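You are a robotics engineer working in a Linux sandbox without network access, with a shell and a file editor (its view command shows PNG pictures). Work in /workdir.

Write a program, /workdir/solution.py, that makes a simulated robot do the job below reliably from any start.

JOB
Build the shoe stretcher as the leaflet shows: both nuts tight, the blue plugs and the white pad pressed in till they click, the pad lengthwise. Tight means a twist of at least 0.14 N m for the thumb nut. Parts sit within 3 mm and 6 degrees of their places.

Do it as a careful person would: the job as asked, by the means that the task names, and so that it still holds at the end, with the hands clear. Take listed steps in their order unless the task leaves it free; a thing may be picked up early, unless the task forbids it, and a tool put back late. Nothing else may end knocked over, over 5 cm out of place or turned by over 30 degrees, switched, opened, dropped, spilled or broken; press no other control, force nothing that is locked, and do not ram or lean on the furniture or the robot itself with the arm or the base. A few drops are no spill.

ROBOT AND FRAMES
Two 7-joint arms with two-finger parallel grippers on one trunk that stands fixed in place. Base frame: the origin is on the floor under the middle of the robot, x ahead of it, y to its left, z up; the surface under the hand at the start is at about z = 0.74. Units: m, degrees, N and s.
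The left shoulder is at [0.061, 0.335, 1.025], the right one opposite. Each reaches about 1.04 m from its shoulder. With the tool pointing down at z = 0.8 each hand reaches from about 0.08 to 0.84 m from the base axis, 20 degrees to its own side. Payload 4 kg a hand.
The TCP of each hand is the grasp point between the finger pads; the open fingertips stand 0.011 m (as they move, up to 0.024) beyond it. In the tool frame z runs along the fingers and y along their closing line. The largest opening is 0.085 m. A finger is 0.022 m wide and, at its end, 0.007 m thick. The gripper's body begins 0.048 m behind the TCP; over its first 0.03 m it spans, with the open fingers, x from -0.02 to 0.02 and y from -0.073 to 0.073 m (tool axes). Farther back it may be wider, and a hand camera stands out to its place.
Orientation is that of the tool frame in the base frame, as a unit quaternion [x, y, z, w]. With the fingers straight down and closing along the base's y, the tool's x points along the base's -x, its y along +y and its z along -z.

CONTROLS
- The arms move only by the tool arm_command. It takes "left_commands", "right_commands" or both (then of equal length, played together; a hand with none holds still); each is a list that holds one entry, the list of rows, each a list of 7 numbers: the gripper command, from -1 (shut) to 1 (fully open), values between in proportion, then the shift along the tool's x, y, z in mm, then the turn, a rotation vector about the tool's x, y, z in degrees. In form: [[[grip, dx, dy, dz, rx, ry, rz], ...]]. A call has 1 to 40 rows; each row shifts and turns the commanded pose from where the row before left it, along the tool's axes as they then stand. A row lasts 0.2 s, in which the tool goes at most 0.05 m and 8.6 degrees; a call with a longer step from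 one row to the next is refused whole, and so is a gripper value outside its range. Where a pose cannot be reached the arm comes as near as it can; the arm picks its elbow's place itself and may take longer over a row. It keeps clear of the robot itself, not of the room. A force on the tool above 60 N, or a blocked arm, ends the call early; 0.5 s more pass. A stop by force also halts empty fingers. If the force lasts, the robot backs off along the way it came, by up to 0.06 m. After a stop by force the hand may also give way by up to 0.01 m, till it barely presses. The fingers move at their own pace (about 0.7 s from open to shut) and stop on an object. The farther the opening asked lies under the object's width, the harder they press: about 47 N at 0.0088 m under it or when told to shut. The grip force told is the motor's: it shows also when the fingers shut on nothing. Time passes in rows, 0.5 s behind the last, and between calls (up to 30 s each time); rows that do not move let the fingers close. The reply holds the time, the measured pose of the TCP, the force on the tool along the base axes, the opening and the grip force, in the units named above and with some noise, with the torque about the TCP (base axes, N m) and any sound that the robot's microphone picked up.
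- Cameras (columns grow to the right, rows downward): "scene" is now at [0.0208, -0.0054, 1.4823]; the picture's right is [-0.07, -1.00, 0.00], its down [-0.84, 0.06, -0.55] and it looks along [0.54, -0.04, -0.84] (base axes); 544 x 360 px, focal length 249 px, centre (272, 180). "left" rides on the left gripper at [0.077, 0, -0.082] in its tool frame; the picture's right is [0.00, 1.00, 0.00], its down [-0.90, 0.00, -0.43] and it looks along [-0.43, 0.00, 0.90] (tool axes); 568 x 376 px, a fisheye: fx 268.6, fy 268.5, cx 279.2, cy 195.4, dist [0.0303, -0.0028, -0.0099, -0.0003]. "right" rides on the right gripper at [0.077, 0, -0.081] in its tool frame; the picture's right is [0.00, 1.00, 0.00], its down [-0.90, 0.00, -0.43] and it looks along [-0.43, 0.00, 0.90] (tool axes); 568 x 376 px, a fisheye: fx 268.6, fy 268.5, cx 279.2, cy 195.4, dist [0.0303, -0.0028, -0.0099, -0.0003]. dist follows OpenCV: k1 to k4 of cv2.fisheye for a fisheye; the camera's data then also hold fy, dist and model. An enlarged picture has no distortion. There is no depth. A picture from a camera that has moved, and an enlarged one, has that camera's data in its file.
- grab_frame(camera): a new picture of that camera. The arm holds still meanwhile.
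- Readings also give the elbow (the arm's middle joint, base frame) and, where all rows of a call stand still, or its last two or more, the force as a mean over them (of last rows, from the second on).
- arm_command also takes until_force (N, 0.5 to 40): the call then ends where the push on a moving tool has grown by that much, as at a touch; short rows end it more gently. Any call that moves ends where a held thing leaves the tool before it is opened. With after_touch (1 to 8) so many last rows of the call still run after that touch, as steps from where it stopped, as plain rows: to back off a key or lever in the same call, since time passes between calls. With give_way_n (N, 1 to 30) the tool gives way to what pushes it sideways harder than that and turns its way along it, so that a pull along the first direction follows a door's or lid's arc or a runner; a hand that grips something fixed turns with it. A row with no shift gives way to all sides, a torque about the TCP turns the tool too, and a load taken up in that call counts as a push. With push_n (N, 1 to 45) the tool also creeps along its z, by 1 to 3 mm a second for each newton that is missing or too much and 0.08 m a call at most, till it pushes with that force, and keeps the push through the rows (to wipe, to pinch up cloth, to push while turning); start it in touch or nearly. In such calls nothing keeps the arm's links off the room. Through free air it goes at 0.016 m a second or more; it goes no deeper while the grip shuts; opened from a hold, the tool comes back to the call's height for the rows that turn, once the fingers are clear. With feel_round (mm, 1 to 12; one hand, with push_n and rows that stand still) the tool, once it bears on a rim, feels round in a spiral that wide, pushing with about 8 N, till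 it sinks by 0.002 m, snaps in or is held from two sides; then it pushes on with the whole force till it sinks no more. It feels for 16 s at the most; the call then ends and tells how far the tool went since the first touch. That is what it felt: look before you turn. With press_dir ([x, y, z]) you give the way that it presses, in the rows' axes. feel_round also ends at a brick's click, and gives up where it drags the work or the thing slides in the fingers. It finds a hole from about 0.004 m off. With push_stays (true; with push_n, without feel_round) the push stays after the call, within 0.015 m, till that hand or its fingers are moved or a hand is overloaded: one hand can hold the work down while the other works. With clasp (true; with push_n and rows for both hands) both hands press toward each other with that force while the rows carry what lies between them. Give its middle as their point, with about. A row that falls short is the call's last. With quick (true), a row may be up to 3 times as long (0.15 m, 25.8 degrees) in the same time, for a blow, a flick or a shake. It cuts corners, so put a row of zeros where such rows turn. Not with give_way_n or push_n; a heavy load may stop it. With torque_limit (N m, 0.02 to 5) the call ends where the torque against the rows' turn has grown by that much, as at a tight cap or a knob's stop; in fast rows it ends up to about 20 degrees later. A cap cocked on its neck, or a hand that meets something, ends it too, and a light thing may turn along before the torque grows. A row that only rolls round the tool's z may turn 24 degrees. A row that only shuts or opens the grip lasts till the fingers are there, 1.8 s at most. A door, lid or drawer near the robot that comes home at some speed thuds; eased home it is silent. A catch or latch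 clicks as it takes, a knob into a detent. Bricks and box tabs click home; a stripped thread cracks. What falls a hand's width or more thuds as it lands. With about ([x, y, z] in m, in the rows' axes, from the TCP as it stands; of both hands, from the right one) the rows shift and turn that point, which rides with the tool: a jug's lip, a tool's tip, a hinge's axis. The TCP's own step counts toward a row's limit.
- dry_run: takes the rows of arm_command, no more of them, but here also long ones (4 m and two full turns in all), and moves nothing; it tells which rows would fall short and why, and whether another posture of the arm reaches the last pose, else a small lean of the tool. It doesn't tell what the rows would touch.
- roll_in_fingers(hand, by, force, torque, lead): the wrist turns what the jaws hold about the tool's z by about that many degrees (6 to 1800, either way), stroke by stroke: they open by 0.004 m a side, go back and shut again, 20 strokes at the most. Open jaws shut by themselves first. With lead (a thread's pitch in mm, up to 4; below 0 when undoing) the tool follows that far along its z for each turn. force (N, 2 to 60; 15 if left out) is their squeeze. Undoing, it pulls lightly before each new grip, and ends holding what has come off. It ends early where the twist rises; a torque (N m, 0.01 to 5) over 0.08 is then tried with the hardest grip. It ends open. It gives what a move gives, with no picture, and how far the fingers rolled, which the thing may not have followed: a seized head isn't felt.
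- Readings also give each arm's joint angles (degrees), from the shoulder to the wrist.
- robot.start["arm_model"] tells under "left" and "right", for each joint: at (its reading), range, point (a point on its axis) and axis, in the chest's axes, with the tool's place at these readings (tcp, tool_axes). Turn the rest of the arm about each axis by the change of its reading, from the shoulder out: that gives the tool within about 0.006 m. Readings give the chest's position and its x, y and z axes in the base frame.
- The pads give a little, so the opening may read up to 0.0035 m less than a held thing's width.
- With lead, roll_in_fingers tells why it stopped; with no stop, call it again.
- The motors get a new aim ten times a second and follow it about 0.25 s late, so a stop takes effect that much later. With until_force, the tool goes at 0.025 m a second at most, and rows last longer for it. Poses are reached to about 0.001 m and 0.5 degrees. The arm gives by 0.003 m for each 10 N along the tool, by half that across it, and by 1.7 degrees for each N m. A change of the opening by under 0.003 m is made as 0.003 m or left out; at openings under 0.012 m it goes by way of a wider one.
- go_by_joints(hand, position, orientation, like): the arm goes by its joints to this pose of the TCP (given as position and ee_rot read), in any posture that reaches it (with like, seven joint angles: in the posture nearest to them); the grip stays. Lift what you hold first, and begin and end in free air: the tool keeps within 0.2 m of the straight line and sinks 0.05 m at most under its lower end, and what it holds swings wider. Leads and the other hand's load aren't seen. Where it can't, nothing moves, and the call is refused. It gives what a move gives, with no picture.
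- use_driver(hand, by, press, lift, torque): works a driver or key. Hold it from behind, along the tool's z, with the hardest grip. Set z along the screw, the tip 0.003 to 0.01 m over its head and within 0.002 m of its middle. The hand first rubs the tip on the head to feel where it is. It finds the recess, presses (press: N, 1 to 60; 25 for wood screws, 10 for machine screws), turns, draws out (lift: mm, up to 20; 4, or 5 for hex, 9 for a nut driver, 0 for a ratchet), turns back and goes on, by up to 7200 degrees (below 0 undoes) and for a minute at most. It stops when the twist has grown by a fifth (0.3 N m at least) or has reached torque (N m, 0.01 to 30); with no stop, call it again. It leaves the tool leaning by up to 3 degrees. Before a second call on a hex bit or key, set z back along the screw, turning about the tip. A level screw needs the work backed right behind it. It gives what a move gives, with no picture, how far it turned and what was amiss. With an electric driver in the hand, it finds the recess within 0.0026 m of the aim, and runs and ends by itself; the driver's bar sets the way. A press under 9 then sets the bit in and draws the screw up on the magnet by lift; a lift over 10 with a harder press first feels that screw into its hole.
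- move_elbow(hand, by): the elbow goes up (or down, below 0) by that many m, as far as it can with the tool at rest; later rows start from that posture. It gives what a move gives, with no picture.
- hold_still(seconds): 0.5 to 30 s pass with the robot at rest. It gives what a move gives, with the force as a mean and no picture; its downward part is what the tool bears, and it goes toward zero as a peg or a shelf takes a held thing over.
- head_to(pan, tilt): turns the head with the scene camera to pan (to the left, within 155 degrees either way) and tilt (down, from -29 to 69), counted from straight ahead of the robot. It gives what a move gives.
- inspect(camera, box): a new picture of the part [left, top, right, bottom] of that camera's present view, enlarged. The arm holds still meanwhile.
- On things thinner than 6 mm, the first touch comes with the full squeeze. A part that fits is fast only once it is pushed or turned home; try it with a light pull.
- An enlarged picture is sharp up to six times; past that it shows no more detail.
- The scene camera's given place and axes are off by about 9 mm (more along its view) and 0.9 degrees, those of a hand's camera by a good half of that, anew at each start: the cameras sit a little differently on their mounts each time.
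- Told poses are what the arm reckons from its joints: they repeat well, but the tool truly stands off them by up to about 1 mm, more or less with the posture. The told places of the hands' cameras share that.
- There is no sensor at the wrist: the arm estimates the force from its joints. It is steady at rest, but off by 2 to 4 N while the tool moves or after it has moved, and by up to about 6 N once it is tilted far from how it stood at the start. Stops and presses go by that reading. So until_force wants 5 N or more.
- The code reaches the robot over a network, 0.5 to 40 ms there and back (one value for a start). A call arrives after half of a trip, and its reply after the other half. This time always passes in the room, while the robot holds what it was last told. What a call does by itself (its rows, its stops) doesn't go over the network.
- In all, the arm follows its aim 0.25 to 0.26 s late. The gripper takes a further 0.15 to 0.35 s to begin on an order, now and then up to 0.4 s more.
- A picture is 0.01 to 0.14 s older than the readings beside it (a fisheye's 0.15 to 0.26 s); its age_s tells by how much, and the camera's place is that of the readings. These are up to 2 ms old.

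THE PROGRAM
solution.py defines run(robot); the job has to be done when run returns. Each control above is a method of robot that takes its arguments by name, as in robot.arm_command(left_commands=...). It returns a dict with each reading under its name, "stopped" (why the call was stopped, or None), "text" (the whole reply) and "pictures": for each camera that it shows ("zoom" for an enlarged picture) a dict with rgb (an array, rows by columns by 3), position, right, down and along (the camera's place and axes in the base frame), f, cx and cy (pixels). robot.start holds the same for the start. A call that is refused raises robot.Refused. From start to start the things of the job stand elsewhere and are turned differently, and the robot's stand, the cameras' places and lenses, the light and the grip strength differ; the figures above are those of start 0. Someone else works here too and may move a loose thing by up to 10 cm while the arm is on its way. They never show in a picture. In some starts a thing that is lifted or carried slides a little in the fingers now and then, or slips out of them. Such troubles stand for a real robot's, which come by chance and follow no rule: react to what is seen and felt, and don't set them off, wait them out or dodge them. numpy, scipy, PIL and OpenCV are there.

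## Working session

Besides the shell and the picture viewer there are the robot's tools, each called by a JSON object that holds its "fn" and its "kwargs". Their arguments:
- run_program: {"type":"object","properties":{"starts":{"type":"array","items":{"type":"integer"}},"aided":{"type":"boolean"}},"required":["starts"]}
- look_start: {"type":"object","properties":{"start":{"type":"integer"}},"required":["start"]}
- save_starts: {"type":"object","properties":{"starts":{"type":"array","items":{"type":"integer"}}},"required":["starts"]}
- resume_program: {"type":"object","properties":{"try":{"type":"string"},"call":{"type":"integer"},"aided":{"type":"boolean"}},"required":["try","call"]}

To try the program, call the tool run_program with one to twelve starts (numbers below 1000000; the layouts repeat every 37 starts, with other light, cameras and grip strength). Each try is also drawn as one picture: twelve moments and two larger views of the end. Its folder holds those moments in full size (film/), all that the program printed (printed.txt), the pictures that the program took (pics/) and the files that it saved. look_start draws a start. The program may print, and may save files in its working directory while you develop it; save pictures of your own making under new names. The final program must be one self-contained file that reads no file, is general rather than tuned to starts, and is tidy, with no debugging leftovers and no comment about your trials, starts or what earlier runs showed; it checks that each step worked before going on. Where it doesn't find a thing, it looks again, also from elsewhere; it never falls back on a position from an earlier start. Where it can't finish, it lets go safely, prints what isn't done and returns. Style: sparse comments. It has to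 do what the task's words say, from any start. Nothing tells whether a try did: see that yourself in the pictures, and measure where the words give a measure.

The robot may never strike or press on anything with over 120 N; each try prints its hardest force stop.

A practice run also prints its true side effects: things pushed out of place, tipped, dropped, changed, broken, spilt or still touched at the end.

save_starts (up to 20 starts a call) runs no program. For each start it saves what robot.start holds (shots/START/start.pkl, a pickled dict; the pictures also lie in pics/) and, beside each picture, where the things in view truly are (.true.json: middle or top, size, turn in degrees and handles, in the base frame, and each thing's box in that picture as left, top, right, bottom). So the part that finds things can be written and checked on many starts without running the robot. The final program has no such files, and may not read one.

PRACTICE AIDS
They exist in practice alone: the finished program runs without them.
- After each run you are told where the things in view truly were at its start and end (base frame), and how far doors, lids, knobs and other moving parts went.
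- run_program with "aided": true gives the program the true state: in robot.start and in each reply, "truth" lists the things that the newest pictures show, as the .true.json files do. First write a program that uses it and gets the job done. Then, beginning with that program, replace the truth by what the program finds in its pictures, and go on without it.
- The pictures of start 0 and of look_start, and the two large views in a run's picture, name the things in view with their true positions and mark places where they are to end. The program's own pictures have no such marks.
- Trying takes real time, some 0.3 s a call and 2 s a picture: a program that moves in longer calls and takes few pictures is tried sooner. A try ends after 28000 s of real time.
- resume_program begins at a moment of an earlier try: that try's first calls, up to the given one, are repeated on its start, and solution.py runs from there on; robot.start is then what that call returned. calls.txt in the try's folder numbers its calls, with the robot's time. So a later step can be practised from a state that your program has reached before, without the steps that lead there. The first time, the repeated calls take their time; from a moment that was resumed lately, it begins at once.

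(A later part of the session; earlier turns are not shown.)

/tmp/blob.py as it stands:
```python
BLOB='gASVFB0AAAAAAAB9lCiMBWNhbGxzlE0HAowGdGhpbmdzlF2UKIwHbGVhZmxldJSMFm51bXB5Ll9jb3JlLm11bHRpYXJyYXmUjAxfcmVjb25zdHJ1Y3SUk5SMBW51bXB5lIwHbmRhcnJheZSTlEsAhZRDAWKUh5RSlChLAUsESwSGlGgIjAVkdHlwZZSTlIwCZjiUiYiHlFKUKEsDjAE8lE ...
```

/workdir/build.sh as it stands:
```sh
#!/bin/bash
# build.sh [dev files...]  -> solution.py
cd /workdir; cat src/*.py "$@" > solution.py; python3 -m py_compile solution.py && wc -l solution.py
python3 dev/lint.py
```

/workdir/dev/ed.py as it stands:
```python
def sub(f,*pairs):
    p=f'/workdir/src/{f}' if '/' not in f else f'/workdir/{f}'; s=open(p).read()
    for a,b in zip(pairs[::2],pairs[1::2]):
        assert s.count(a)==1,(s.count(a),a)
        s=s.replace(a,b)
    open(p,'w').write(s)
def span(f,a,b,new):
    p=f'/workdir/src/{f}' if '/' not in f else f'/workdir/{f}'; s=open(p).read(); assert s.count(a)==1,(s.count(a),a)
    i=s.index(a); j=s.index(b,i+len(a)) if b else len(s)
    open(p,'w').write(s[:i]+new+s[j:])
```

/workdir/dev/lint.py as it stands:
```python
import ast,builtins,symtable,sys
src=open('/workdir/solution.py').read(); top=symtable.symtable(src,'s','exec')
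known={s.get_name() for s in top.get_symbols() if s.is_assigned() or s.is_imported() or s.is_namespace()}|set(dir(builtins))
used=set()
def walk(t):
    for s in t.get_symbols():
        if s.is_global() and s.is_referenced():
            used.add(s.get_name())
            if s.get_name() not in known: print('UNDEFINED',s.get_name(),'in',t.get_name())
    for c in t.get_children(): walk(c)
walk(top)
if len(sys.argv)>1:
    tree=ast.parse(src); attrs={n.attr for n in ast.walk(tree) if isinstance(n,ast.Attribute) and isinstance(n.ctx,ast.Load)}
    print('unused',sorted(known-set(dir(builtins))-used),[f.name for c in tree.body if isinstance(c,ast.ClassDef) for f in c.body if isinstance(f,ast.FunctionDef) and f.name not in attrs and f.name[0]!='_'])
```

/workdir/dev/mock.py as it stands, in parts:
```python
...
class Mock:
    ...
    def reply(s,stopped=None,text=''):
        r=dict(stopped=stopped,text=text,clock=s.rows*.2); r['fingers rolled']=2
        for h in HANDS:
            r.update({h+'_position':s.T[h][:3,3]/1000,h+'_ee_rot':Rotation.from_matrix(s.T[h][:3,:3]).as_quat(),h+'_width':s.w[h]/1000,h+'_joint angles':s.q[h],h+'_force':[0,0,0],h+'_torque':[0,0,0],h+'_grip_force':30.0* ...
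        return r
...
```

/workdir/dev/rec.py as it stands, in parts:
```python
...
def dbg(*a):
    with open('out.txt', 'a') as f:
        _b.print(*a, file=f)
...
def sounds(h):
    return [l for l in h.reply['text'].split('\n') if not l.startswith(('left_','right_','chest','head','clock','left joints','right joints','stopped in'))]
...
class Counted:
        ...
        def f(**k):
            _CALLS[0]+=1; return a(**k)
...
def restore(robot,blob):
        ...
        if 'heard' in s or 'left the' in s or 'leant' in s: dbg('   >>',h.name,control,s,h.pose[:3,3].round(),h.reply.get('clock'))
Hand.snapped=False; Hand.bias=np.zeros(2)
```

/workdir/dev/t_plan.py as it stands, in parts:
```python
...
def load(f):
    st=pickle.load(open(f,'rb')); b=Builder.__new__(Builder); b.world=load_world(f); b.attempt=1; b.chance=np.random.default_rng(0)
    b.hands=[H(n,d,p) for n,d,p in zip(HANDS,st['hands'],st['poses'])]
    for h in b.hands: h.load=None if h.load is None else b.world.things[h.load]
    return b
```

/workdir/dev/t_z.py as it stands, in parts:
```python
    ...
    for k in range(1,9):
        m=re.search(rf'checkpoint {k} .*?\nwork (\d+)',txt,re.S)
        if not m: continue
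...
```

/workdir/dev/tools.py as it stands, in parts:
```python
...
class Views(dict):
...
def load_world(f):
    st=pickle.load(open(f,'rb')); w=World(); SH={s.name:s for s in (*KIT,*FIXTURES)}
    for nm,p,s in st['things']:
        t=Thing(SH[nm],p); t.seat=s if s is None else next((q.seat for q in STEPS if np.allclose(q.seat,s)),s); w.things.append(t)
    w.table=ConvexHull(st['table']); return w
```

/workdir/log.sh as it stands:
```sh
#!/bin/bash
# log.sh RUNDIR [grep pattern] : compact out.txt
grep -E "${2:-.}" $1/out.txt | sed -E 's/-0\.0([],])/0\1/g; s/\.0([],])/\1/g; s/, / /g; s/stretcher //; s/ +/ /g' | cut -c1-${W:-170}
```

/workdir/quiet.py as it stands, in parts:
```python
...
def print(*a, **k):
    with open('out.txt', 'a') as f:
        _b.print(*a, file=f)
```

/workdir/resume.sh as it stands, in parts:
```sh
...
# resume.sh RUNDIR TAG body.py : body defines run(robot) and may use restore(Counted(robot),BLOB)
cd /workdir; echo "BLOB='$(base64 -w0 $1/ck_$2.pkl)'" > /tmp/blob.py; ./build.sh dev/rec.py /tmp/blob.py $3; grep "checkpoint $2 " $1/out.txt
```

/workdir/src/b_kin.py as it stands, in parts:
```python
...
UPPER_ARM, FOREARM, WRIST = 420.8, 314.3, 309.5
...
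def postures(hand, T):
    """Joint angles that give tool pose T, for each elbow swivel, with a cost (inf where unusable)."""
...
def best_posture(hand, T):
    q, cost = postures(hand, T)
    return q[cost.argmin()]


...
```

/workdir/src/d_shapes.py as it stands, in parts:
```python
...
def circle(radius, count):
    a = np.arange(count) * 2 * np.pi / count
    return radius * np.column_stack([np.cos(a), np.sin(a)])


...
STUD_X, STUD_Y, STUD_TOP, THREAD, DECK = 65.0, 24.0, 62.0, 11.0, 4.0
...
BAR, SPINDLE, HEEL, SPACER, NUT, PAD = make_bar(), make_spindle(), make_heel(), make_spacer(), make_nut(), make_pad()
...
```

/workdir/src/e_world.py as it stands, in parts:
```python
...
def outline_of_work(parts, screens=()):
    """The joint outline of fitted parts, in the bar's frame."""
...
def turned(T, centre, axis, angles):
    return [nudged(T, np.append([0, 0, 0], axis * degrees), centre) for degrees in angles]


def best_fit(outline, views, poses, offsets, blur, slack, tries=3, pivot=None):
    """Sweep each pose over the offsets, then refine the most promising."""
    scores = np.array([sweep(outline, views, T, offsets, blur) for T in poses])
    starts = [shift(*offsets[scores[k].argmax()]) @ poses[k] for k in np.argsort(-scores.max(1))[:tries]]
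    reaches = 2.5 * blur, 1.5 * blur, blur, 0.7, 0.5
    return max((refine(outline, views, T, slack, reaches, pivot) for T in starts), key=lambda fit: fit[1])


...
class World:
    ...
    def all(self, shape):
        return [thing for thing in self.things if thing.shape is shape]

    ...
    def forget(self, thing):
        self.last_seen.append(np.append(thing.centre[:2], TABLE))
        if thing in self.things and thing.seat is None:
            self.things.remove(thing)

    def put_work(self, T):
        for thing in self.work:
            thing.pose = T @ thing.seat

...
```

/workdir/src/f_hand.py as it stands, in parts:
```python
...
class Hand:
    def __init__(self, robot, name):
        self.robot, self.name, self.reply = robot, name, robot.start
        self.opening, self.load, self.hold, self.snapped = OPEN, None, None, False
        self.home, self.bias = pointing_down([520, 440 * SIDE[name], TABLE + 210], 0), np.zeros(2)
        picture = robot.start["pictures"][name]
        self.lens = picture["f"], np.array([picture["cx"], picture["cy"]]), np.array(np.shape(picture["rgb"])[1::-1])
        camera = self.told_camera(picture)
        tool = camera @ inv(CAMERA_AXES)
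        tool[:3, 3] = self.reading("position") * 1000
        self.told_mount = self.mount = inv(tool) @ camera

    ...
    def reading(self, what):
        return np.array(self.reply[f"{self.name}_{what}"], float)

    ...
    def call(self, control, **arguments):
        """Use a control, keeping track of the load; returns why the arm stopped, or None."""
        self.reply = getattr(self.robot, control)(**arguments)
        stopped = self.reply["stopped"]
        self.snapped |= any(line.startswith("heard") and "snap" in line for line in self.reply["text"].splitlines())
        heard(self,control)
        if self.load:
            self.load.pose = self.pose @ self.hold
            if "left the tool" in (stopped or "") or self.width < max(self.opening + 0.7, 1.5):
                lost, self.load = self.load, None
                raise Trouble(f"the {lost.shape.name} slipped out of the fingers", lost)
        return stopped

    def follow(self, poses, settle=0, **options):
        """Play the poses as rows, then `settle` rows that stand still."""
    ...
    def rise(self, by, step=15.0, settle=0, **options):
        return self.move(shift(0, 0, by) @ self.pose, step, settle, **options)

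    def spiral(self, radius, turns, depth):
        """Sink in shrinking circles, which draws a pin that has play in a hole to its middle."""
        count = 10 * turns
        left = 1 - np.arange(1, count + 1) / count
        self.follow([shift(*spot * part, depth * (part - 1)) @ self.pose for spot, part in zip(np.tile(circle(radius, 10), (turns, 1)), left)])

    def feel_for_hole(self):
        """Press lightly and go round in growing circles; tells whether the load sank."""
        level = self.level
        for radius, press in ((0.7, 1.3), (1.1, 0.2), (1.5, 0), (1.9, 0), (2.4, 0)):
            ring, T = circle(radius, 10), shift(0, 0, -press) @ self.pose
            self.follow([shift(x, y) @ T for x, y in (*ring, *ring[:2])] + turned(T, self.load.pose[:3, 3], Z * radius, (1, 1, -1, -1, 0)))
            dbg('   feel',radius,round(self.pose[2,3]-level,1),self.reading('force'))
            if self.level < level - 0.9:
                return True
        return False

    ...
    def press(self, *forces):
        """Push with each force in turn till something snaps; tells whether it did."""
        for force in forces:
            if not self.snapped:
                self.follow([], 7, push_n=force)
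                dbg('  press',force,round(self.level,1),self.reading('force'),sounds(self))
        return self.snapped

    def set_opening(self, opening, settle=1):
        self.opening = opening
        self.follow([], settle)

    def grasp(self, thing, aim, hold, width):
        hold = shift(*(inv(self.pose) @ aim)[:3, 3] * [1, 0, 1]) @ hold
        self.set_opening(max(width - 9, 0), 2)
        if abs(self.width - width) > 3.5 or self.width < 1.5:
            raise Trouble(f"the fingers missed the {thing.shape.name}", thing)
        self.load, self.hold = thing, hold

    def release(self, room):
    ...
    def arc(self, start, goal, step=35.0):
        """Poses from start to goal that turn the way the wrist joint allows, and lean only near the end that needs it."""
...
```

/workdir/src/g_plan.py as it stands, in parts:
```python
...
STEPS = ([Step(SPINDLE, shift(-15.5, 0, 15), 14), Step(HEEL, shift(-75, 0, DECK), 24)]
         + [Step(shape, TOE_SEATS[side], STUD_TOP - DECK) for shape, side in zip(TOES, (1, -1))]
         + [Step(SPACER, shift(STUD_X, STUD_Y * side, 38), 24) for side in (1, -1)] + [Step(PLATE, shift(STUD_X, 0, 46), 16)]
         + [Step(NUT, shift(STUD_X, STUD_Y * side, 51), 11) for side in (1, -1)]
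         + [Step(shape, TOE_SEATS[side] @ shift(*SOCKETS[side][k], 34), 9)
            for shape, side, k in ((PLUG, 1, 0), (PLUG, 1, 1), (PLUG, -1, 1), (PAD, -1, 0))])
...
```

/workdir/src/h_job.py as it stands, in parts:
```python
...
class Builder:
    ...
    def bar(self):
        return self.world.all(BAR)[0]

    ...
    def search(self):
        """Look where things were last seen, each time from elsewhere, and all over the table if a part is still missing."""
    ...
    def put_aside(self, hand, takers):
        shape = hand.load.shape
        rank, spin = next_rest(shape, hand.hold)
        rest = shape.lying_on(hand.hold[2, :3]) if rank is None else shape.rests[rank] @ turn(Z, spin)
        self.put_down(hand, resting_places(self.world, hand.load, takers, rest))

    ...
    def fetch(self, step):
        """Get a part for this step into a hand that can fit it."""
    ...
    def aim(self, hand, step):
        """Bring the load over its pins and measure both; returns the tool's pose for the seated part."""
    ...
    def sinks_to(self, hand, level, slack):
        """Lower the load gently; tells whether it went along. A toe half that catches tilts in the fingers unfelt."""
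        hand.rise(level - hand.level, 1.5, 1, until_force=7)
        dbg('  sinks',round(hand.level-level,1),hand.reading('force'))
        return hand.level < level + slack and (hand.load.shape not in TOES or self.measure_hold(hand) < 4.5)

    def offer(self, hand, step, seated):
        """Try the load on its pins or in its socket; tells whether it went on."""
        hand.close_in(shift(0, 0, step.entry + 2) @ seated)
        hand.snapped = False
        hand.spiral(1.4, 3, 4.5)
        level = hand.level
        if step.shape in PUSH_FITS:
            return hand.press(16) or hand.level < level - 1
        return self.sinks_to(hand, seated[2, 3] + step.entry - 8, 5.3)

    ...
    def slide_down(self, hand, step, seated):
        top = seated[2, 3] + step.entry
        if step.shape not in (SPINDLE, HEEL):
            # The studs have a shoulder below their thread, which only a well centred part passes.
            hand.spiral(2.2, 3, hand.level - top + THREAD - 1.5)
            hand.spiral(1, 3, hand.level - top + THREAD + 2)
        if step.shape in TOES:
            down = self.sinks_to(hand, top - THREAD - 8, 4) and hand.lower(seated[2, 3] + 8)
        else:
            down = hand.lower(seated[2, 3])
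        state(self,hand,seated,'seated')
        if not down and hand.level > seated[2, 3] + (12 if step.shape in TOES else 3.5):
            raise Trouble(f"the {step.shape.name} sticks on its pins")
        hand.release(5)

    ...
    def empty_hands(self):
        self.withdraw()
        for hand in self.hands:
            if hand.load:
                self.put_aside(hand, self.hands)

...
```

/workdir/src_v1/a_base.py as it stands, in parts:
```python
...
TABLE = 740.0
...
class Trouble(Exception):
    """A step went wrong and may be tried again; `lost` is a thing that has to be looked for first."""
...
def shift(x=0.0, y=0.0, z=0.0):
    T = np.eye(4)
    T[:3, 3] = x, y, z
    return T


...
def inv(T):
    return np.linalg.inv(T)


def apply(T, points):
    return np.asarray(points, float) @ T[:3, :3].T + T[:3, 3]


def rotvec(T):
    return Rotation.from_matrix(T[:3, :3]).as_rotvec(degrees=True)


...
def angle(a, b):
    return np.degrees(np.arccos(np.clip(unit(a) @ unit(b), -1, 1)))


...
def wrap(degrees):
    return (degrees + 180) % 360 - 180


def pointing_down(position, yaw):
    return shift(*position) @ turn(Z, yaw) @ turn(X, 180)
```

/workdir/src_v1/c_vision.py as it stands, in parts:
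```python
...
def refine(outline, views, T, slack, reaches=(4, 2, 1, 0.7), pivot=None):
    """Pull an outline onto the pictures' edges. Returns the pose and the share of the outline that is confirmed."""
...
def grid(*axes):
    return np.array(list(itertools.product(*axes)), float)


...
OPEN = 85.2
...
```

View /workdir/v/a.png

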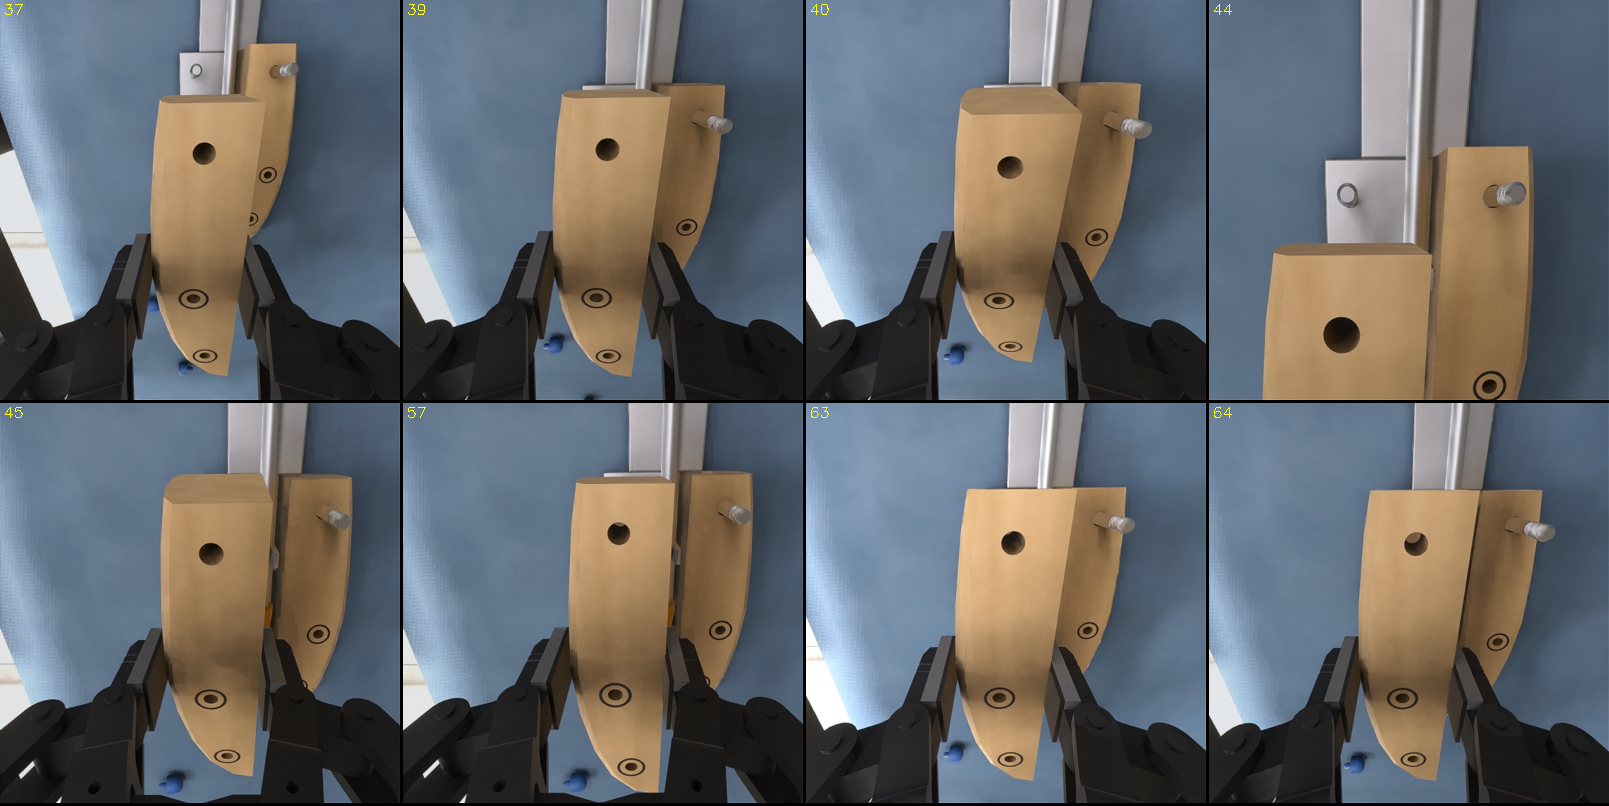

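```bash
cd /workdir && cat > dev/offers.py <<'E'
import sys,re,pickle,numpy as np
from scipy.spatial.transform import Rotation
np.set_printoptions(precision=1,suppress=True)
for d in sys.argv[1:]:
    st=pickle.load(open(d+'/ck_survey.pkl','rb'))
    print('--',d,*[f"{(h['mount']-h['told_mount'])[:3,3]} {Rotation.from_matrix(h['mount'][:3,:3]@h['told_mount'][:3,:3].T).as_rotvec(degrees=True)}" for h in st['hands']])
    rows={'left':[],'right':[]}; cur=None
    for l in open(d+'/out.txt'):
        if m:=re.match(r'pick (\w+) (.*?) \[.*lean ([\d.]+) (\w+)',l):
            hand=m[1] if m[4]!='pass' else {'left':'right','right':'left'}[m[1]]
            cur=[m[2].replace('stretcher ','').replace(' half','').split()[-1][:4]+('*' if float(m[3])>1 else ''),None,[]]; rows[hand].append(cur)
        elif (m:=re.match(r'hold .* kept \[(.*?)\] ([\d.]+) slid \[(.*?)\] ([\d.]+)',l)) and cur and cur[1] is None:
            v=eval(m[3] if float(m[4])>float(m[2])+.18 else m[1]); cur[1]=f'{v[0]+0:g},{v[1]+0:g}'+('s' if float(m[4])>float(m[2])+.18 else '')
        elif m:=re.match(r'aimed \((.*?)\) \[(.*?)\]',l):
            a=np.array(eval(m[1]))+np.array(m[2].split(),float); cur[2].append(f'{a[0]:.1f}'+(f'/{a[1]:.1f}' if a[1] else ''))
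        elif 'feel' in l and cur: cur[2].append('f')
        elif 'TROUBLE' in l and cur: cur[2].append('!')
    for h,r in rows.items(): print(' ',h,'; '.join(f"{a}({b or ''}) {' '.join(c)}" for a,b,c in r))
E
python3 dev/offers.py runs/035_start{1,2,7,13}
```

```text
-- runs/035_start1 [-1.7  1.5  7.4] [ 0.1 -0.7  0.3] [-0.7  1.8 -7.8] [-0.2  0.2 -0.1]
  left bar(0.8,0s) ; spin(-1.6,0) 0.0; bloc*(-1.2,0) ; bloc(0.1,0) 0.0; ring(0.3,0) 0.0 f; ring(0.1,0) 0.0; plat*(-2.4,0.1) ; plat(-0.4,0) 0.0; nut(0.2,-0.1) 0.0; nut(0.6,-0.1) 0.0; plug*(0.4,-0.1) 0.0; plug(0.1,0) 0.0; pad(0.7,-0.1) 0.0
  right toe(0.9,0.1) 0.0; toe(0.4,0) 0.0; plug(0,-0.1) 0.0; plug*(0.5,0) ; pad*(0.8,-0.1) 
-- runs/035_start2 [ 1.4  6.4 -5.2] [ 0.  -0.3  0.3] [-3.2 -2.5 19.3] [ 0.2 -0.4  0.4]
  left spin(-1.5,0.1) 0.0; bloc*(-0.2,0.3) ; bloc(0.2,0) 0.0; toe(-1.6,0) 0.0 1.3 -1.3 !; toe(-2.1,0.1) -0.7 !; ring(0,0.1) -0.7; ring() !; ring(-0.1,0) -0.7; plat(-0.4,0) -0.7 0.7 -2.0; nut*(-2.1,0) ; nut(-0.1,0) -1.3; nut*(-2.6,0.1) ; nut(0,0) -1.3; plug(-0.4,0) -1.3; plug(0,0) -1.3; pad(0.5,0) -1.3
  right bar(1,0.1s) ; toe*(0.6,1.4) ; toe(0.7,0.1) 0.0; toe(-2.7,-0.3s) 0.0 !; toe(0.7,0) 0.0; plug(-0.1,0) 0.0
-- runs/035_start7 [-0.6  2.1 10.2] [ 0.4  0.3 -0.1] [ 3.9 -3.2 -7. ] [ 0.3 -0.1 -0.5]
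  left bar(2.8,0s) ; spin(0.7,-0.1s) 0.0; bloc(0,0.1) 0.0
  right toe() ! ! ! ! ! ! ! ! ! ! ! !
-- runs/035_start13 [ 1.8 -1.7  3.2] [-0.1  0.2  0.1] [ 5.5 -0.2 -4.7] [-0.2  0.1 -0.4]
  left bar(1.3,0s) ; spin(-2.3,0) 0.0; bloc*(-1.3,0.6) ; bloc(2.8,0s) 0.0; ring() !; ring(-1.3,0) 0.0; ring(0.3,0) 0.0 1.3 -1.3 2.6 -2.6 0.7/1.3 f; plat(-1.8,0) 0.3/0.7 f f; nut() !; nut(0.4,0) 0.3/0.7; plug(-0.4,0) 0.3/0.7; plug(0.1,0) 0.3/0.7; pad(0,-0.2) ! ! ! ! ! ! ! ! ! !
  right toe() !; toe(0.5,0) 0.0; toe(0.6,0) 0.0; nut(0,0) 0.0 !; plug*(-0.2,0) 0.0; pad*(-0.9,0) ! !
```

```bash
cd /workdir && sed -n 1,40p dev/tools.py; cat dev/t_plan.py; sed -n 1,25p dev/t_find.py
```

```text
import glob,pickle,os,sys
for _f in sorted(glob.glob('/workdir/src/*.py')): exec(compile(open(_f).read(),_f,'exec'))
np.set_printoptions(precision=2,suppress=True,linewidth=200)
class Views(dict):
    def __init__(s,d):
        s.files=sorted(glob.glob(d+'/pics/*zoom.png'),key=lambda f:int(os.path.basename(f).split('_')[0])); s.meta={}
        with open(d+'/views.pkl','rb') as f:
            while True:
                try: m=pickle.load(f)
                except EOFError: break
                s.meta[m['n']]=m
        s.files=s.files[-len(s.meta):]
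    def __missing__(s,n):
        m=s.meta[n]; v=View(dict(m,rgb=cv2.imread(s.files[n-1])[...,::-1].copy()),m['camera'],m['tool'],m['width']); v.m=m; v.n=n
        return v
def rect(v,T,ax,lim,at,k=6,g=10):
    (a0,a1),(b0,b1)=lim
    A,B=np.meshgrid(np.arange(a0,a1,1/k),np.arange(b1,b0,-1/k))
    P=np.zeros(A.shape+(3,)); i,j='xyz'.index(ax[0]),'xyz'.index(ax[1]); P[...,i]=A;P[...,j]=B;P[...,3-i-j]=at
    u=v.project(apply(T,P)).astype(np.float32); im=cv2.remap(v.rgb,u,None,cv2.INTER_CUBIC); o=im.copy()
    for a in range(int(np.ceil(a0/g))*g,int(a1),g): cv2.line(o,(int(round((a-a0)*k)),0),(int(round((a-a0)*k)),9999),(0,255,0),1)
    for b in range(int(np.ceil(b0/g))*g,int(b1),g): cv2.line(o,(0,int(round((b1-b)*k))),(9999,int(round((b1-b)*k))),(0,255,0),1)
    im=cv2.addWeighted(im,0.7,o,0.3,0)
    for a in range(int(np.ceil(a0/g))*g,int(a1),g): cv2.putText(im,str(a),(int((a-a0)*k)+1,10),0,0.35,(255,255,0))
    for b in range(int(np.ceil(b0/g))*g,int(b1),g): cv2.putText(im,str(b),(0,int((b1-b)*k)-1),0,0.35,(255,255,0))
    cv2.putText(im,f'{v.n} {ax} {at}',(25,im.shape[0]-5),0,0.45,(255,255,255))
    return im
def sheet(ims,out='/workdir/v/a.png',W=1700):
    x=y=h=0;pos=[]
    for i in ims:
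        if x+i.shape[1]>W and x: x=0;y+=h;h=0
        pos.append((x,y)); x+=i.shape[1]+3; h=max(h,i.shape[0]+3)
    M=np.zeros((y+h,max(p[0]+i.shape[1] for p,i in zip(pos,ims)),3),np.uint8)
    for (x,y),i in zip(pos,ims): M[y:y+i.shape[0],x:x+i.shape[1]]=i
    cv2.imwrite(out,M[...,::-1])
def at(x,y,yaw,z=TABLE): return shift(x,y,z)@turn(Z,yaw)
def overlay(v,items,crop=None,size=420,screens=()):
    im=v.rgb
    if crop is None: x0=y0=0; k=size/568
    else:
"""offline builder from a trouble checkpoint"""
exec(open('/workdir/dev/tools.py').read())
class H(Hand):
    def __init__(s,n,d,p): s.name=n; s.__dict__.update(d); s.T,s.w,s.q=p; s.home=pointing_down([520,440*SIDE[n],TABLE+210],0)
    pose=property(lambda s:s.T); width=property(lambda s:s.w)
    def reading(s,_): return s.q
def load(f):
    st=pickle.load(open(f,'rb')); b=Builder.__new__(Builder); b.world=load_world(f); b.attempt=1; b.chance=np.random.default_rng(0)
    b.hands=[H(n,d,p) for n,d,p in zip(HANDS,st['hands'],st['poses'])]
    for h in b.hands: h.load=None if h.load is None else b.world.things[h.load]
    return b
"""t_find.py RUN CK SHAPE x,y wide1,wide2 close : forget the thing nearest x,y, discover it again and confirm it"""
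exec(open('/workdir/dev/tools.py').read())
import time
ims=[]
def dbg(*a): print('  ',*a)
_ex=World.explain
def ex(self,shape,rest,view,*a):
    r=_ex(self,shape,rest,view,*a)
    if r[1]>.2: print('   explain',[k for k,q in enumerate(shape.rests) if q is rest],view.n,apply(r[0],shape.centre).round(),r[0][2,:3].round(2),round(r[1],2),round(r[2],2))
    return r
if os.environ.get('V'): World.explain=ex
A=sys.argv[1:]
for run,ck,name,xy,wide,close in zip(*[A[k::6] for k in range(6)]):
    run='runs/'+run; V=Views(run); w=load_world(f'{run}/ck_{ck}.pkl'); sh=globals()[name]; t0=time.time()
    old=min(w.loose(sh),key=lambda t:np.linalg.norm(t.centre[:2]-eval(xy))); w.things.remove(old); n=len(w.things)
    views=[V[int(k)] for k in wide.split(',')]; w.discover(views,True)
    for t in w.things[n:]:
        print(run,t.shape.name,t.centre.round(),t.pose[2,:3].round(2),f'{time.time()-t0:.0f}s'); ims.append(overlay(views[0],[(t.shape,t.pose)],1.5,330))
        if close!='-':
            v=V[int(close)]; t0=time.time(); print('  ->',w.confirm(t,[v],True),t.centre.round(),t.pose[2,:3].round(2),f'{time.time()-t0:.0f}s'); ims.append(overlay(v,[(t.shape,t.pose)],1.3,330))
if ims: sheet(ims)
```

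```bash
cd /workdir && cat > dev/t_tilt.py <<'E'
exec(open('/workdir/dev/tools.py').read())
import re
for d in sys.argv[1:]:
    V=Views(d); k=None; rows={'left':[],'right':[]}
    for l in open(d+'/out.txt'):
        if m:=re.match(r'== checkpoint (\d+)',l): k=int(m[1]); w=load_world(f'{d}/ck_{k}.pkl'); fresh=True
        if l.startswith('seated') or l.startswith('roll') or ' press ' in l: fresh=False
        if l.startswith('pick'): fresh=True
        if (m:=re.match(r'work (\d+)',l)) and k is not None:
            v=V[int(m[1])]; bar=w.all(BAR)[0]; target=v.m['target']; o=outline_of_work(w.work)
            T,s=best_fit(o,[v],turned(bar.pose,target,Z,(-3,-1.5,0,1.5,3)),grid(range(-7,8),range(-7,8),[0]),1,(3,3,.1,.02,.02,2),2,target)
            w.put_work(T)
            if not fresh: continue
            top=apply(T@STEPS[k].seat,[0,0,STEPS[k].entry if k<9 else 0])
            U,s2=refine(o,[v],T,(5,5,3,3,3,2),(1.5,1,1,.7,.5,.5),top)
            D=U@inv(T); R=v.tool[:3,:3].T
            rows[v.m['hand']].append(f"{k}:{(R@(apply(D,top)-top)).round(1)}{(R@rotvec(D))[:2].round(1)}".replace('  ',' ').replace('[ ','[').replace(' ]',']'))
    for h,r in rows.items(): print(d[-7:],h,' '.join(r))
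E
python3 dev/t_tilt.py runs/035_start{1,2,13}
```

```text
_start1 left 0:[-0.4 -0.1 -0.8][-0.3 0.3] 1:[0.1 -0.1 -0.4][-0.3 -0.3] 4:[0.7 0.2 -1.][-0.1 -0.1] 5:[0.4 -0.3 0.1][-0.4 -0.5] 6:[-0. -0.1 -0.3][-0.1 0.2] 7:[0.2 0.1 -0.3][0. -0.1] 8:[0.1 0. 0.2][-0.1 -0.2] 10:[0.1 0.1 -0.6][-0.1 -0.2] 11:[0. -0.1 -0.2][-1.2 -1.1] 12:[-0.1 0.1 0.3][-0.5 -0.]
_start1 right 2:[-0.1 -0. -0.6][-0.2 0.1] 3:[-0.  0.2 -0.1][0.2 -0.] 9:[-0.2 -0.1 0.2][-0.2 -0.3]
_start2 left 0:[0.2 0.3 -3.5][0.3 -1.] 1:[0.2 0.1 -0.7][0.2 -0.5] 3:[-0.1 0.2 0.8][0.2 -0.1] 3:[-0.2 -0.6 1.1][-0.7 0.2] 3:[-0. -0.6 1.2][-0.7 0.1] 3:[-0.3 -0.8 0.5][-0.8 0.3] 4:[0.3 0.4 -0.5][0.3 0.] 5:[0.2 0.9 -0.8][1.1 0.3] 6:[0.4 -0.2 -0.6][-1.2 -0.2] 7:[0. -0. -0.2][-0. -0.1] 8:[-0.3 0.2 1.4][-0.7 -0.2] 9:[-0.6 0.2 1.6][-0.8 -0.5] 11:[-0.7 -0.2 3.1][-0.8 -0.4] 12:[-0.5 0.3 1.4][-0.6 -0.4]
_start2 right 2:[-0. -0.1 -0.4][-0.2 0.1] 3:[-0.  0.1 0.2][0.1 -0.] 3:[-0.  0. -0.2][0.1 0.] 10:[0.3 0.1 -0.5][-1.6 -0.6]
start13 left 0:[0.7 -0.2 -2.1][-0.7 0.8] 1:[0.6 -0.4 -0.6][-0.9 0.5] 4:[0.6 -0. -0.5][-0.1 -0.4] 5:[-0.1 -0.  1.8][-1.1 -0.3] 5:[0.1 -0.6 1.][-1.1 -0.4] 6:[-0.1 -0.1 -1.2][-0.3 0.8] 8:[0.1 0.1 1.][-0.9 0.2] 9:[-0.5 -0.7 1.][-1. -0.6] 10:[0.1 -0.1 -0.][-1.2 -0.6]
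start13 right 2:[-0.1 0.1 -1.6][-0.3 0.1] 3:[-0.1 0. -0.5][0.4 0.1] 7:[0.  0.1 -0.1][0.2 -0.1] 11:[-0.3 0.1 0.5][0.5 -1.]
```

```bash
cd /workdir && python3 - <<'E'
import sys; sys.path.insert(0,'dev')
from ed import *
sub('f_hand.py',
'self.opening, self.load, self.hold, self.snapped = OPEN, None, None, False','self.opening, self.snapped = OPEN, False\n        self.load, self.hold, self.load_width = None, None, 0.0',
'self.width < max(self.opening + 0.7, 1.5):','self.width < 0.6 * self.load_width:',
'''        self.set_opening(max(width - 9, 0), 2)
        if abs(self.width - width) > 3.5 or self.width < 1.5:
            raise Trouble(f"the fingers missed the {thing.shape.name}", thing)
        self.load, self.hold = thing, hold
''','''        self.set_opening(0, 2)
        dbg('  grasp',round(self.width,1),width,self.reading('grip_force'))
        if abs(self.width - width) > 3.5 or self.width < 1.5:
            raise Trouble(f"the fingers missed the {thing.shape.name}", thing)
        self.load, self.hold, self.load_width = thing, hold, width
''',
'''        return self.snapped

''','''        return self.snapped

    def ease_off(self):
        self.follow([], 5, push_n=5)

''')
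span('f_hand.py','    def spiral(','    def feel_for_hole','''    def spiral(self, radii, turns, level):
        """Sink to this level in shrinking circles, which draws a pin that has play in a hole to its middle."""
        path = np.linspace([radii[0], 0], [radii[1], level - self.level], 10 * turns + 1)[1:]
        self.follow([shift(*spot * radius, z) @ self.pose for spot, (radius, z) in zip(itertools.cycle(circle(1, 10)), path)])

''')
sub('h_job.py','hand.spiral(1.4, 3, 4.5)','hand.spiral((1.4, 0), 3, seated[2, 3] + step.entry - 2.5)',
'''            hand.spiral(2.2, 3, hand.level - top + THREAD - 1.5)
            hand.spiral(1, 3, hand.level - top + THREAD + 2)
''','''            hand.spiral((2.2, 1.4), 2, top - THREAD - 1.2)
            hand.spiral((1.4, 0), 4, top - THREAD - 2.5)
''')
sub('dev/rec.py','Hand.snapped=False;','Hand.snapped=False; Hand.load_width=4;')
E
cat > dev/x_toe.py <<'E'
def run(robot):
    b=restore(Counted(robot),BLOB); step=STEPS[3]; hand=None
    offs=[(0,0),(.7,0),(-.7,0),(0,.7),(0,-.7),(0,0)]
    for k in range(18):
      try:
        if hand is None or not hand.load: hand=b.fetch(step)
        seated=b.aim(hand,step)@shift(*offs[k//3]); top=seated[2,3]+step.entry; ok=b.offer(hand,step,seated); ok2=None
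        if ok:
            if k%3==0: hand.spiral((2.2,0),3,top-THREAD+1.5); f1=hand.reading('force'); hand.spiral((1,0),3,top-THREAD-2)
            elif k%3==1: hand.spiral((2.2,1.4),2,top-THREAD-1.2); f1=hand.reading('force'); hand.spiral((1.4,0),4,top-THREAD-2.5)
            else: hand.spiral((2.6,0.8),4,top-THREAD+1); f1=hand.reading('force'); hand.spiral((1,0.3),4,top-THREAD-2.5)
            f2=hand.reading('force'); l2=hand.level-top+THREAD
            ok2=b.sinks_to(hand,top-THREAD-8,4)
        dbg('TRIAL',k%3,hand.name,offs[k//3],ok,ok2,ok and (f1,f2,round(l2,1)),'tilt',round(angle(hand.hold[:3,2],-Z),1))
        hand.rise(top+10-hand.level,4,1)
        if angle(hand.hold[:3,2],-Z)>11: b.put_aside(hand,b.hands)
      except Trouble as e:
        dbg('TROUBLE',e)
        if e.lost: b.world.forget(e.lost)
        b.empty_hands(); b.search()
E
./resume.sh runs/035_start2 3 dev/x_toe.py
```

```text
1928 solution.py
== checkpoint 3 call 138 285s
```

{"fn": "resume_program", "kwargs": {"try": "runs/035_start2", "call": 138}}

```text
start 2: the program ran to its end; ended at 885 s after 287 calls; force stops 0; side effects: st right is still touched; picture: runs/039_start2/film.png
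truly, at the start (base frame, m): stretcher bar middle [0.46, 0.119, 0.771], turned -39.0 degrees; stretcher spindle middle [0.666, 0.05, 0.76], turned -90.0 degrees; left toe half middle [0.796, -0.205, 0.757], turned -94.0 degrees; right toe half middle [0.653, -0.268, 0.757], turned -90.0 degrees; heel block middle [0.827, 0.31, 0.763], turned -41.0 degrees; link plate middle [0.648, 0.287, 0.742], turned -25.0 degrees; spacer ring middle [0.724, 0.119, 0.744], turned 170.0 degrees; spacer ring middle [0.519, 0.374, 0.744], turned 177.0 degrees; thumb nut middle [0.722, 0.075, 0.746], turned -50.0 degrees; thumb nut middle [0.819, 0.211, 0.746], turned -39.0 degrees; pressure plug middle [0.59, -0.519, 0.748], turned 123.0 degrees; pressure plug middle [0.378, -0.189, 0.748], turned 102.0 degrees; pressure plug middle [0.42, -0.332, 0.748], turned 86.0 degrees; instep pad middle [0.574, -0.287, 0.752], turned -140.0 degrees
truly, at the end (base frame, m): stretcher bar middle [0.458, 0.117, 0.771], turned -84.0 degrees; stretcher spindle middle [0.456, 0.133, 0.755], turned -84.0 degrees; left toe half middle [0.499, -0.01, 0.761], turned -84.0 degrees; right toe half middle [0.443, -0.017, 0.829], turned -84.0 degrees; heel block middle [0.45, 0.195, 0.767], turned -84.0 degrees; link plate middle [0.648, 0.287, 0.742], turned -25.0 degrees; spacer ring middle [0.724, 0.119, 0.744], turned 170.0 degrees; spacer ring middle [0.519, 0.374, 0.744], turned 177.0 degrees; thumb nut middle [0.722, 0.075, 0.746], turned -50.0 degrees; thumb nut middle [0.819, 0.211, 0.746], turned -39.0 degrees; pressure plug middle [0.59, -0.519, 0.748], turned 123.0 degrees; pressure plug middle [0.378, -0.189, 0.748], turned 102.0 degrees; pressure plug middle [0.42, -0.332, 0.748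], turned 86.0 degrees; instep pad middle [0.574, -0.287, 0.752], turned -140.0 degrees
```

```bash
cd /workdir; ./log.sh runs/039_start2 'TRIAL|TROUBLE|grasp' | sed 's/array//g; s/np.float64//; s/[()]//g'
```

```text
 grasp 38.9 39 48.4
TRIAL 0 right 0 0 True True [ 0.3 -0.1 -0.6] [ 0. 0.8 -0.3] -2.3 tilt 0.8
TRIAL 1 right 0 0 True True [-0.4 0.7 1.5] [ 1. -0.8 0.9] -0.9 tilt 0.9
TRIAL 2 right 0 0 True True [ 0.8 1.1 -1.7] [-0.2 0. -0.5] -3.8 tilt 1.1
TRIAL 0 right 0.7 0 True True [ 0.7 -0.2 -2. ] [ 0.7 0. -0.6] -3.2 tilt 1.1
TRIAL 1 right 0.7 0 True True [-0.9 1.8 -2.1] [ 0.4 0. -1. ] -2.7 tilt 5.5
TRIAL 2 right 0.7 0 True False [ 0.4 -0.2 0.8] [ 1.3 -0.9 1.8] -2.3 tilt 25.8
 grasp 38.9 39 48.8
TRIAL 0 right -0.7 0 True True [1.2 0.7 0. ] [0.9 0.5 0.5] -0.4 tilt 0.1
TRIAL 1 right -0.7 0 True True [-0.1 0.9 0.2] [ 0.1 0.5 -1. ] -4.2 tilt 0.0
TRIAL 2 right -0.7 0 True True [ 0.1 -0.1 -2. ] [-1. 0.7 -2.2] -3.0 tilt 0.1
TRIAL 0 right 0 0.7 True True [ 1.3 -1.1 -2. ] [ 0. 0. -0.8] -2.8 tilt 0.2
TRIAL 1 right 0 0.7 True True [-1.8 0.8 -1.2] [-0.7 -1.5 -1.1] -4.7 tilt 0.3
TRIAL 2 right 0 0.7 True True [ 0.3 0.3 -0.8] [-0.1 1. -2.3] -3.5 tilt 0.3
TRIAL 0 right 0 -0.7 True True [-0.6 -1. -1.1] [-0.6 -0.2 -0.7] -3.0 tilt 0.4
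TRIAL 1 right 0 -0.7 True True [-1.9 0.3 -0.8] [ 0.5 1.1 -0.9] -4.6 tilt 0.6
TRIAL 2 right 0 -0.7 True True [-0.3 0.9 -0.5] [-0.3 0.4 -0.6] -1.5 tilt 0.8
TRIAL 0 right 0 0 True True [-0.4 -0.3 -2.3] [ 0.9 0.2 -0.8] -1.2 tilt 0.8
TRIAL 1 right 0 0 True True [-1.8 1.1 -0.4] [ 1. -1.2 -0.4] -1.6 tilt 0.9
TRIAL 2 right 0 0 True True [ 0.9 0.6 -0.8] [-1.2 0.1 -0.1] -2.8 tilt 1.0
```

```bash
cd /workdir
./log.sh runs/035_start13 | sed -n '/checkpoint 12 /,$p' | grep -v 'as thought\|searched\|STOP' | sed 's/right arm_command the right upper arm//; s/on something//' | head -32 | cut -c1-150; python3 - <<'E'
import pickle,numpy as np,glob
np.set_printoptions(precision=0,suppress=True,linewidth=200)
for d in sorted(glob.glob('runs/03[35]_start*')): print(d,pickle.load(open(d+'/ck_survey.pkl','rb'))['table'].min(0),end='; ')
st=pickle.load(open('runs/035_start13/ck_survey.pkl','rb')); t=st['table']; print(t[t[:,1]<-450].tolist().__len__(), t[t[:,1]<-450].T)
for n in (499,504,524,528):
    st=pickle.load(open(f'runs/035_start13/ck_t{n}.pkl','rb')); T,w,q=st['poses'][1]
    r=np.radians(q); print(n,T[:3,3],T[:3,2]*100,q,'elbow',np.array([60+420.8*np.cos(r[0])*np.sin(r[1]),-330+420.8*np.sin(r[0])*np.sin(r[1]),1025+420.8*np.cos(r[1])]))
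E
```

```text
== checkpoint 12 call 484 2271s
 travel right [-1.3 -0.8 -1.6 -0.1 0.3 -0.1] [ -6. 67. -32. 42. -153. -67. 19.] [ 4. 63. -0. 43. -6. 65. -147.]
confirm instep pad 98 [-0.3 2.1 -0.1 0 0 0.4] 1.0
pick right instep pad [ 789.9 -243.14 751.76] lean 10.0 carry 14 [-0.2 0.5 0.3 -0.1 0.2 0] None
 travel right [0 -0.3 0 0.2 -0.3 0] [ -8. 54. -33. 81. -146. -44. -4.] [ 17. 50. 13. 81. -20. 42. -145.]
hold instep pad 99 kept [-0.9 0 0.1 0 0 -0.5] 1.0 slid [-1.8 0 2.9 0.1 10.9 -0.5] 0.73
 travel right [-3.1 -2 -1.7 2.6 -1 -72.8] [-17. 82. -95. 68. -95. -95. 176.] [ 6. 53. -12. 65. 11. 64. 102.]
 travel right [-3.2 -1.8 -1.8 2.6 -1 -72.8] [ -16. 86. -104. 68. -87. -101. 175.] [ 6. 53. -12. 65. 11. 64. 102.]
 >>  leant  up to 39 N [ 577. -314. 892.] 1539.2
!! TROUBLE 1 the right arm was stopped on its way 499
 travel right [-61.6 -75.3 84.7 1.3 -0.4 -70] [ -24. 85. -118. 78. -89. -117. 175.] [ 6. 53. -12. 65. 11. 64. 102.]
 travel right [-61.6 -75.4 84.7 1.2 -0.7 -70.1] [ -24. 85. -118. 78. -89. -117. 175.] [ 6. 53. -12. 65. 11. 64. 102.]
 >>  leant  up to 23 N [ 570. -338. 927.] 1547.2
!! TROUBLE 2 the right arm was stopped on its way 504
 >>  leant  up to 12 N [ 570. -338. 927.] 1548.5
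 >>  leant  up to 22 N [ 570. -340. 982.] 1550.4
 travel right [0.1 -0.1 -0.3 0 0.2 0.1] [ -15. 79. -88. 63. -101. -94. 162.] [ 5. 53. -12. 65. 11. 64. 12.]
confirm instep pad 100 [0.3 -1 0.2 -0.1 -0.2 -0.3] 1.0
pick right instep pad [ 660.94 -211.17 751.77] lean 0.0 pass 14 [-0.8 0 -0.3 -0.2 -0.2 0.3] None
 travel right [1.3 1.2 -1.8 0 0 0.1] [ 10. 113. -120. 47. -141. -66. 131.] [ 22. 81. -10. 49. -82. 85. -6.]
hold instep pad 101 kept [0 -0.2 0 0 0 -1.1] 0.91 slid [-6.2 -0.1 -0.4 0.1 17.2 -0.5] 1.0
 travel left [0.7 -0.7 0.3 0.1 -0.2 -0.1] [ -39. 66. 11. 110. -72. 101. -135.] [ -54. 66. -10. 110. -64. 83. -142.]
pass 102 [0.9 1 0 0 0 -1.3] 0.93 [-0.4 0.9 -0. ] [ 0.4 -0.9 -0. ]
both 18.700000000000003 4.7 [-0.7 2.6 -1. ] [-0.6 0.6 -0.1 0.3 0.3 0]
 >>  leant  up to 50 N [ 528. -280. 935.] 1595.9
!! TROUBLE 3 the right arm was stopped on its way 524
 >>  leant  up to 24 N [ 527. -280. 935.] 1597.2
 >>  leant  up to 30 N [ 533. -291. 989.] 1599.1
 >>  leant  up to 64 N [ 527. -328. 968.] 1602.5
!! TROUBLE 4 the right arm was stopped on its way 528
 >>  leant  up to 22 N [ 526. -342. 965.] 1604.7
!! TROUBLE 5 the right arm was stopped on its way 530
runs/033_start1 [ 270. -597.]; runs/033_start2 [ 274. -698.]; runs/033_start4 [ 219. -696.]; runs/033_start7 [ 219. -746.]; runs/035_start1 [ 269. -598.]; runs/035_start13 [ 222. -598.]; runs/035_start2 [ 274. -698.]; runs/035_start7 [ 219. -746.]; 10 [[ 227.  228.  230.  241.  364.  403.  621. 1025. 1058. 1059.]
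 [-512. -592. -596. -596. -598. -598. -598. -597. -597. -594.]]
499 [ 577. -314.  892.] [   2.    2. -100.] [ -34.   76. -101.   85. -103. -100.  148.] elbow [ 399. -558. 1125.]
504 [ 570. -338.  927.] [   1.    1. -100.] [ -35.   77. -109.   83. -101. -109.  159.] elbow [ 397. -564. 1119.]
524 [ 528. -280.  935.] [ -9.  19. -98.] [ -37.   73. -104.   85. -117.  -99.  123.] elbow [ 383. -570. 1147.]
528 [ 527. -328.  968.] [ -6.  11. -99.] [ -41.   65.  -99.   83. -122.  -99.  133.] elbow [ 348. -579. 1205.]
```

```bash
cd /workdir
cat > dev/t_flip.py <<'E'
import sys,re,numpy as np
for d in sys.argv[1:]:
    last={}; n=0; worst=0
    for l in open(d+'/out.txt'):
        if l.startswith('=='): ck=l.split()[2]
        if m:=re.match(r' +travel (\w+) \[(.*?)\] \[(.*?)\] \[(.*?)\]',l):
            h=m[1]; q,p=(np.array(m[k].split(),float).astype(int) for k in (3,4)); n+=1; e=np.array(eval(m[2]))
            y=-330+420.8*np.sin(np.radians(q[:2])).prod()
            if h=='right' and q[5]>0: worst=min(worst,y)
            if h in last and (q[5]*last[h][5]<0 or q[1]*last[h][1]<0 or (q[5]>0 and (abs(e[3:]).max()>2 or (h=='right' and y<-520)))): print(' ',ck,h,last[h].tolist(),'->',q.tolist(),'plan',p.tolist(),'err',abs(e[3:]).max(),round(y))
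            last[h]=q
    print(d,n,'travels; outermost elbow',round(worst))
E
python3 dev/t_flip.py runs/035_start* runs/033_start{2,4,7} | sed 's/, / /g'
cat > dev/x_dry.py <<'E'
def run(robot):
    b=Builder(Counted(robot)); L,R=b.hands
    def say(t): dbg(t,R.reply['clock'],R.reading('joint angles').round(),(R.reading('elbow')*1000).round(),R.reply['stopped'],sounds(R))
    R.follow(R.arc(R.pose,R.home),2); say('home')
    for rows in ([[1,0,50,0,0,0,60]],[[1,0,0,0,0,0,100],[1,0,0,0,0,0,100],[1,0,0,0,0,0,100]]):
        r=robot.dry_run(right_commands=[rows]); dbg({k:v for k,v in r.items() if k!='pictures'})
    def byj(T,q,t):
        try:
            R.call('go_by_joints',hand='right',position=(T[:3,3]/1000).tolist(),orientation=Rotation.from_matrix(T[:3,:3]).as_quat().tolist(),like=list(map(float,q))); say(t)
        except robot.Refused as e: dbg(t,'REFUSED',e)
    for T in (R.home,pointing_down([600,-200,TABLE+210],60),pointing_down([450,-150,TABLE+150],-60)):
        q=postures('right',T)[0][26]; f=q.copy(); f[4]=wrap(f[4]+180); f[5]*=-1; f[6]=wrap(f[6]+180)
        byj(T,best_posture('right',T),'plain')
        byj(T,f,'flip'); R.follow([],3); say('still')
        byj(T,best_posture('right',T),'unflip')
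    R.call('move_elbow',hand='right',by=-0.1); say('down'); R.rise(30,5); say('rise')
    R.call('move_elbow',hand='right',by=0.3); say('up')
E
./build.sh dev/rec.py dev/x_dry.py
```

```text
  9 right [-15 27 -2 89 1 64 13] -> [94 48 36 120 -22 -32 -16] plan [49 47 -28 119 133 59 -144] err 0.3 -18
  9 right [94 48 36 120 -22 -32 -16] -> [76 50 53 87 -43 64 -107] plan [43 42 -7 86 6 53 -145] err 0.4 -17
runs/035_start1 61 travels; outermost elbow -398
  11 right [-7 27 10 90 -5 64 18] -> [100 78 30 102 -67 -63 5] plan [66 76 -19 101 136 100 -150] err 0.3 75
runs/035_start13 72 travels; outermost elbow -370
  10 right [0 27 20 90 -10 64 22] -> [43 42 -9 126 -20 -50 17] plan [24 47 -35 126 151 58 -142] err 0.2 -138
  10 right [43 42 -9 126 -20 -50 17] -> [42 39 10 91 -8 50 57] plan [26 40 -15 91 13 51 39] err 0.2 -153
runs/035_start2 78 travels; outermost elbow -428
runs/035_start7 31 travels; outermost elbow -317
runs/033_start2 50 travels; outermost elbow -378
  12 right [14 63 -15 44 13 74 83] -> [-28 92 -53 94 -50 42 64] plan [-2 75 -10 95 -89 81 80] err 0.6 -527
runs/033_start4 69 travels; outermost elbow -527
runs/033_start7 27 travels; outermost elbow -311
1924 solution.py
```

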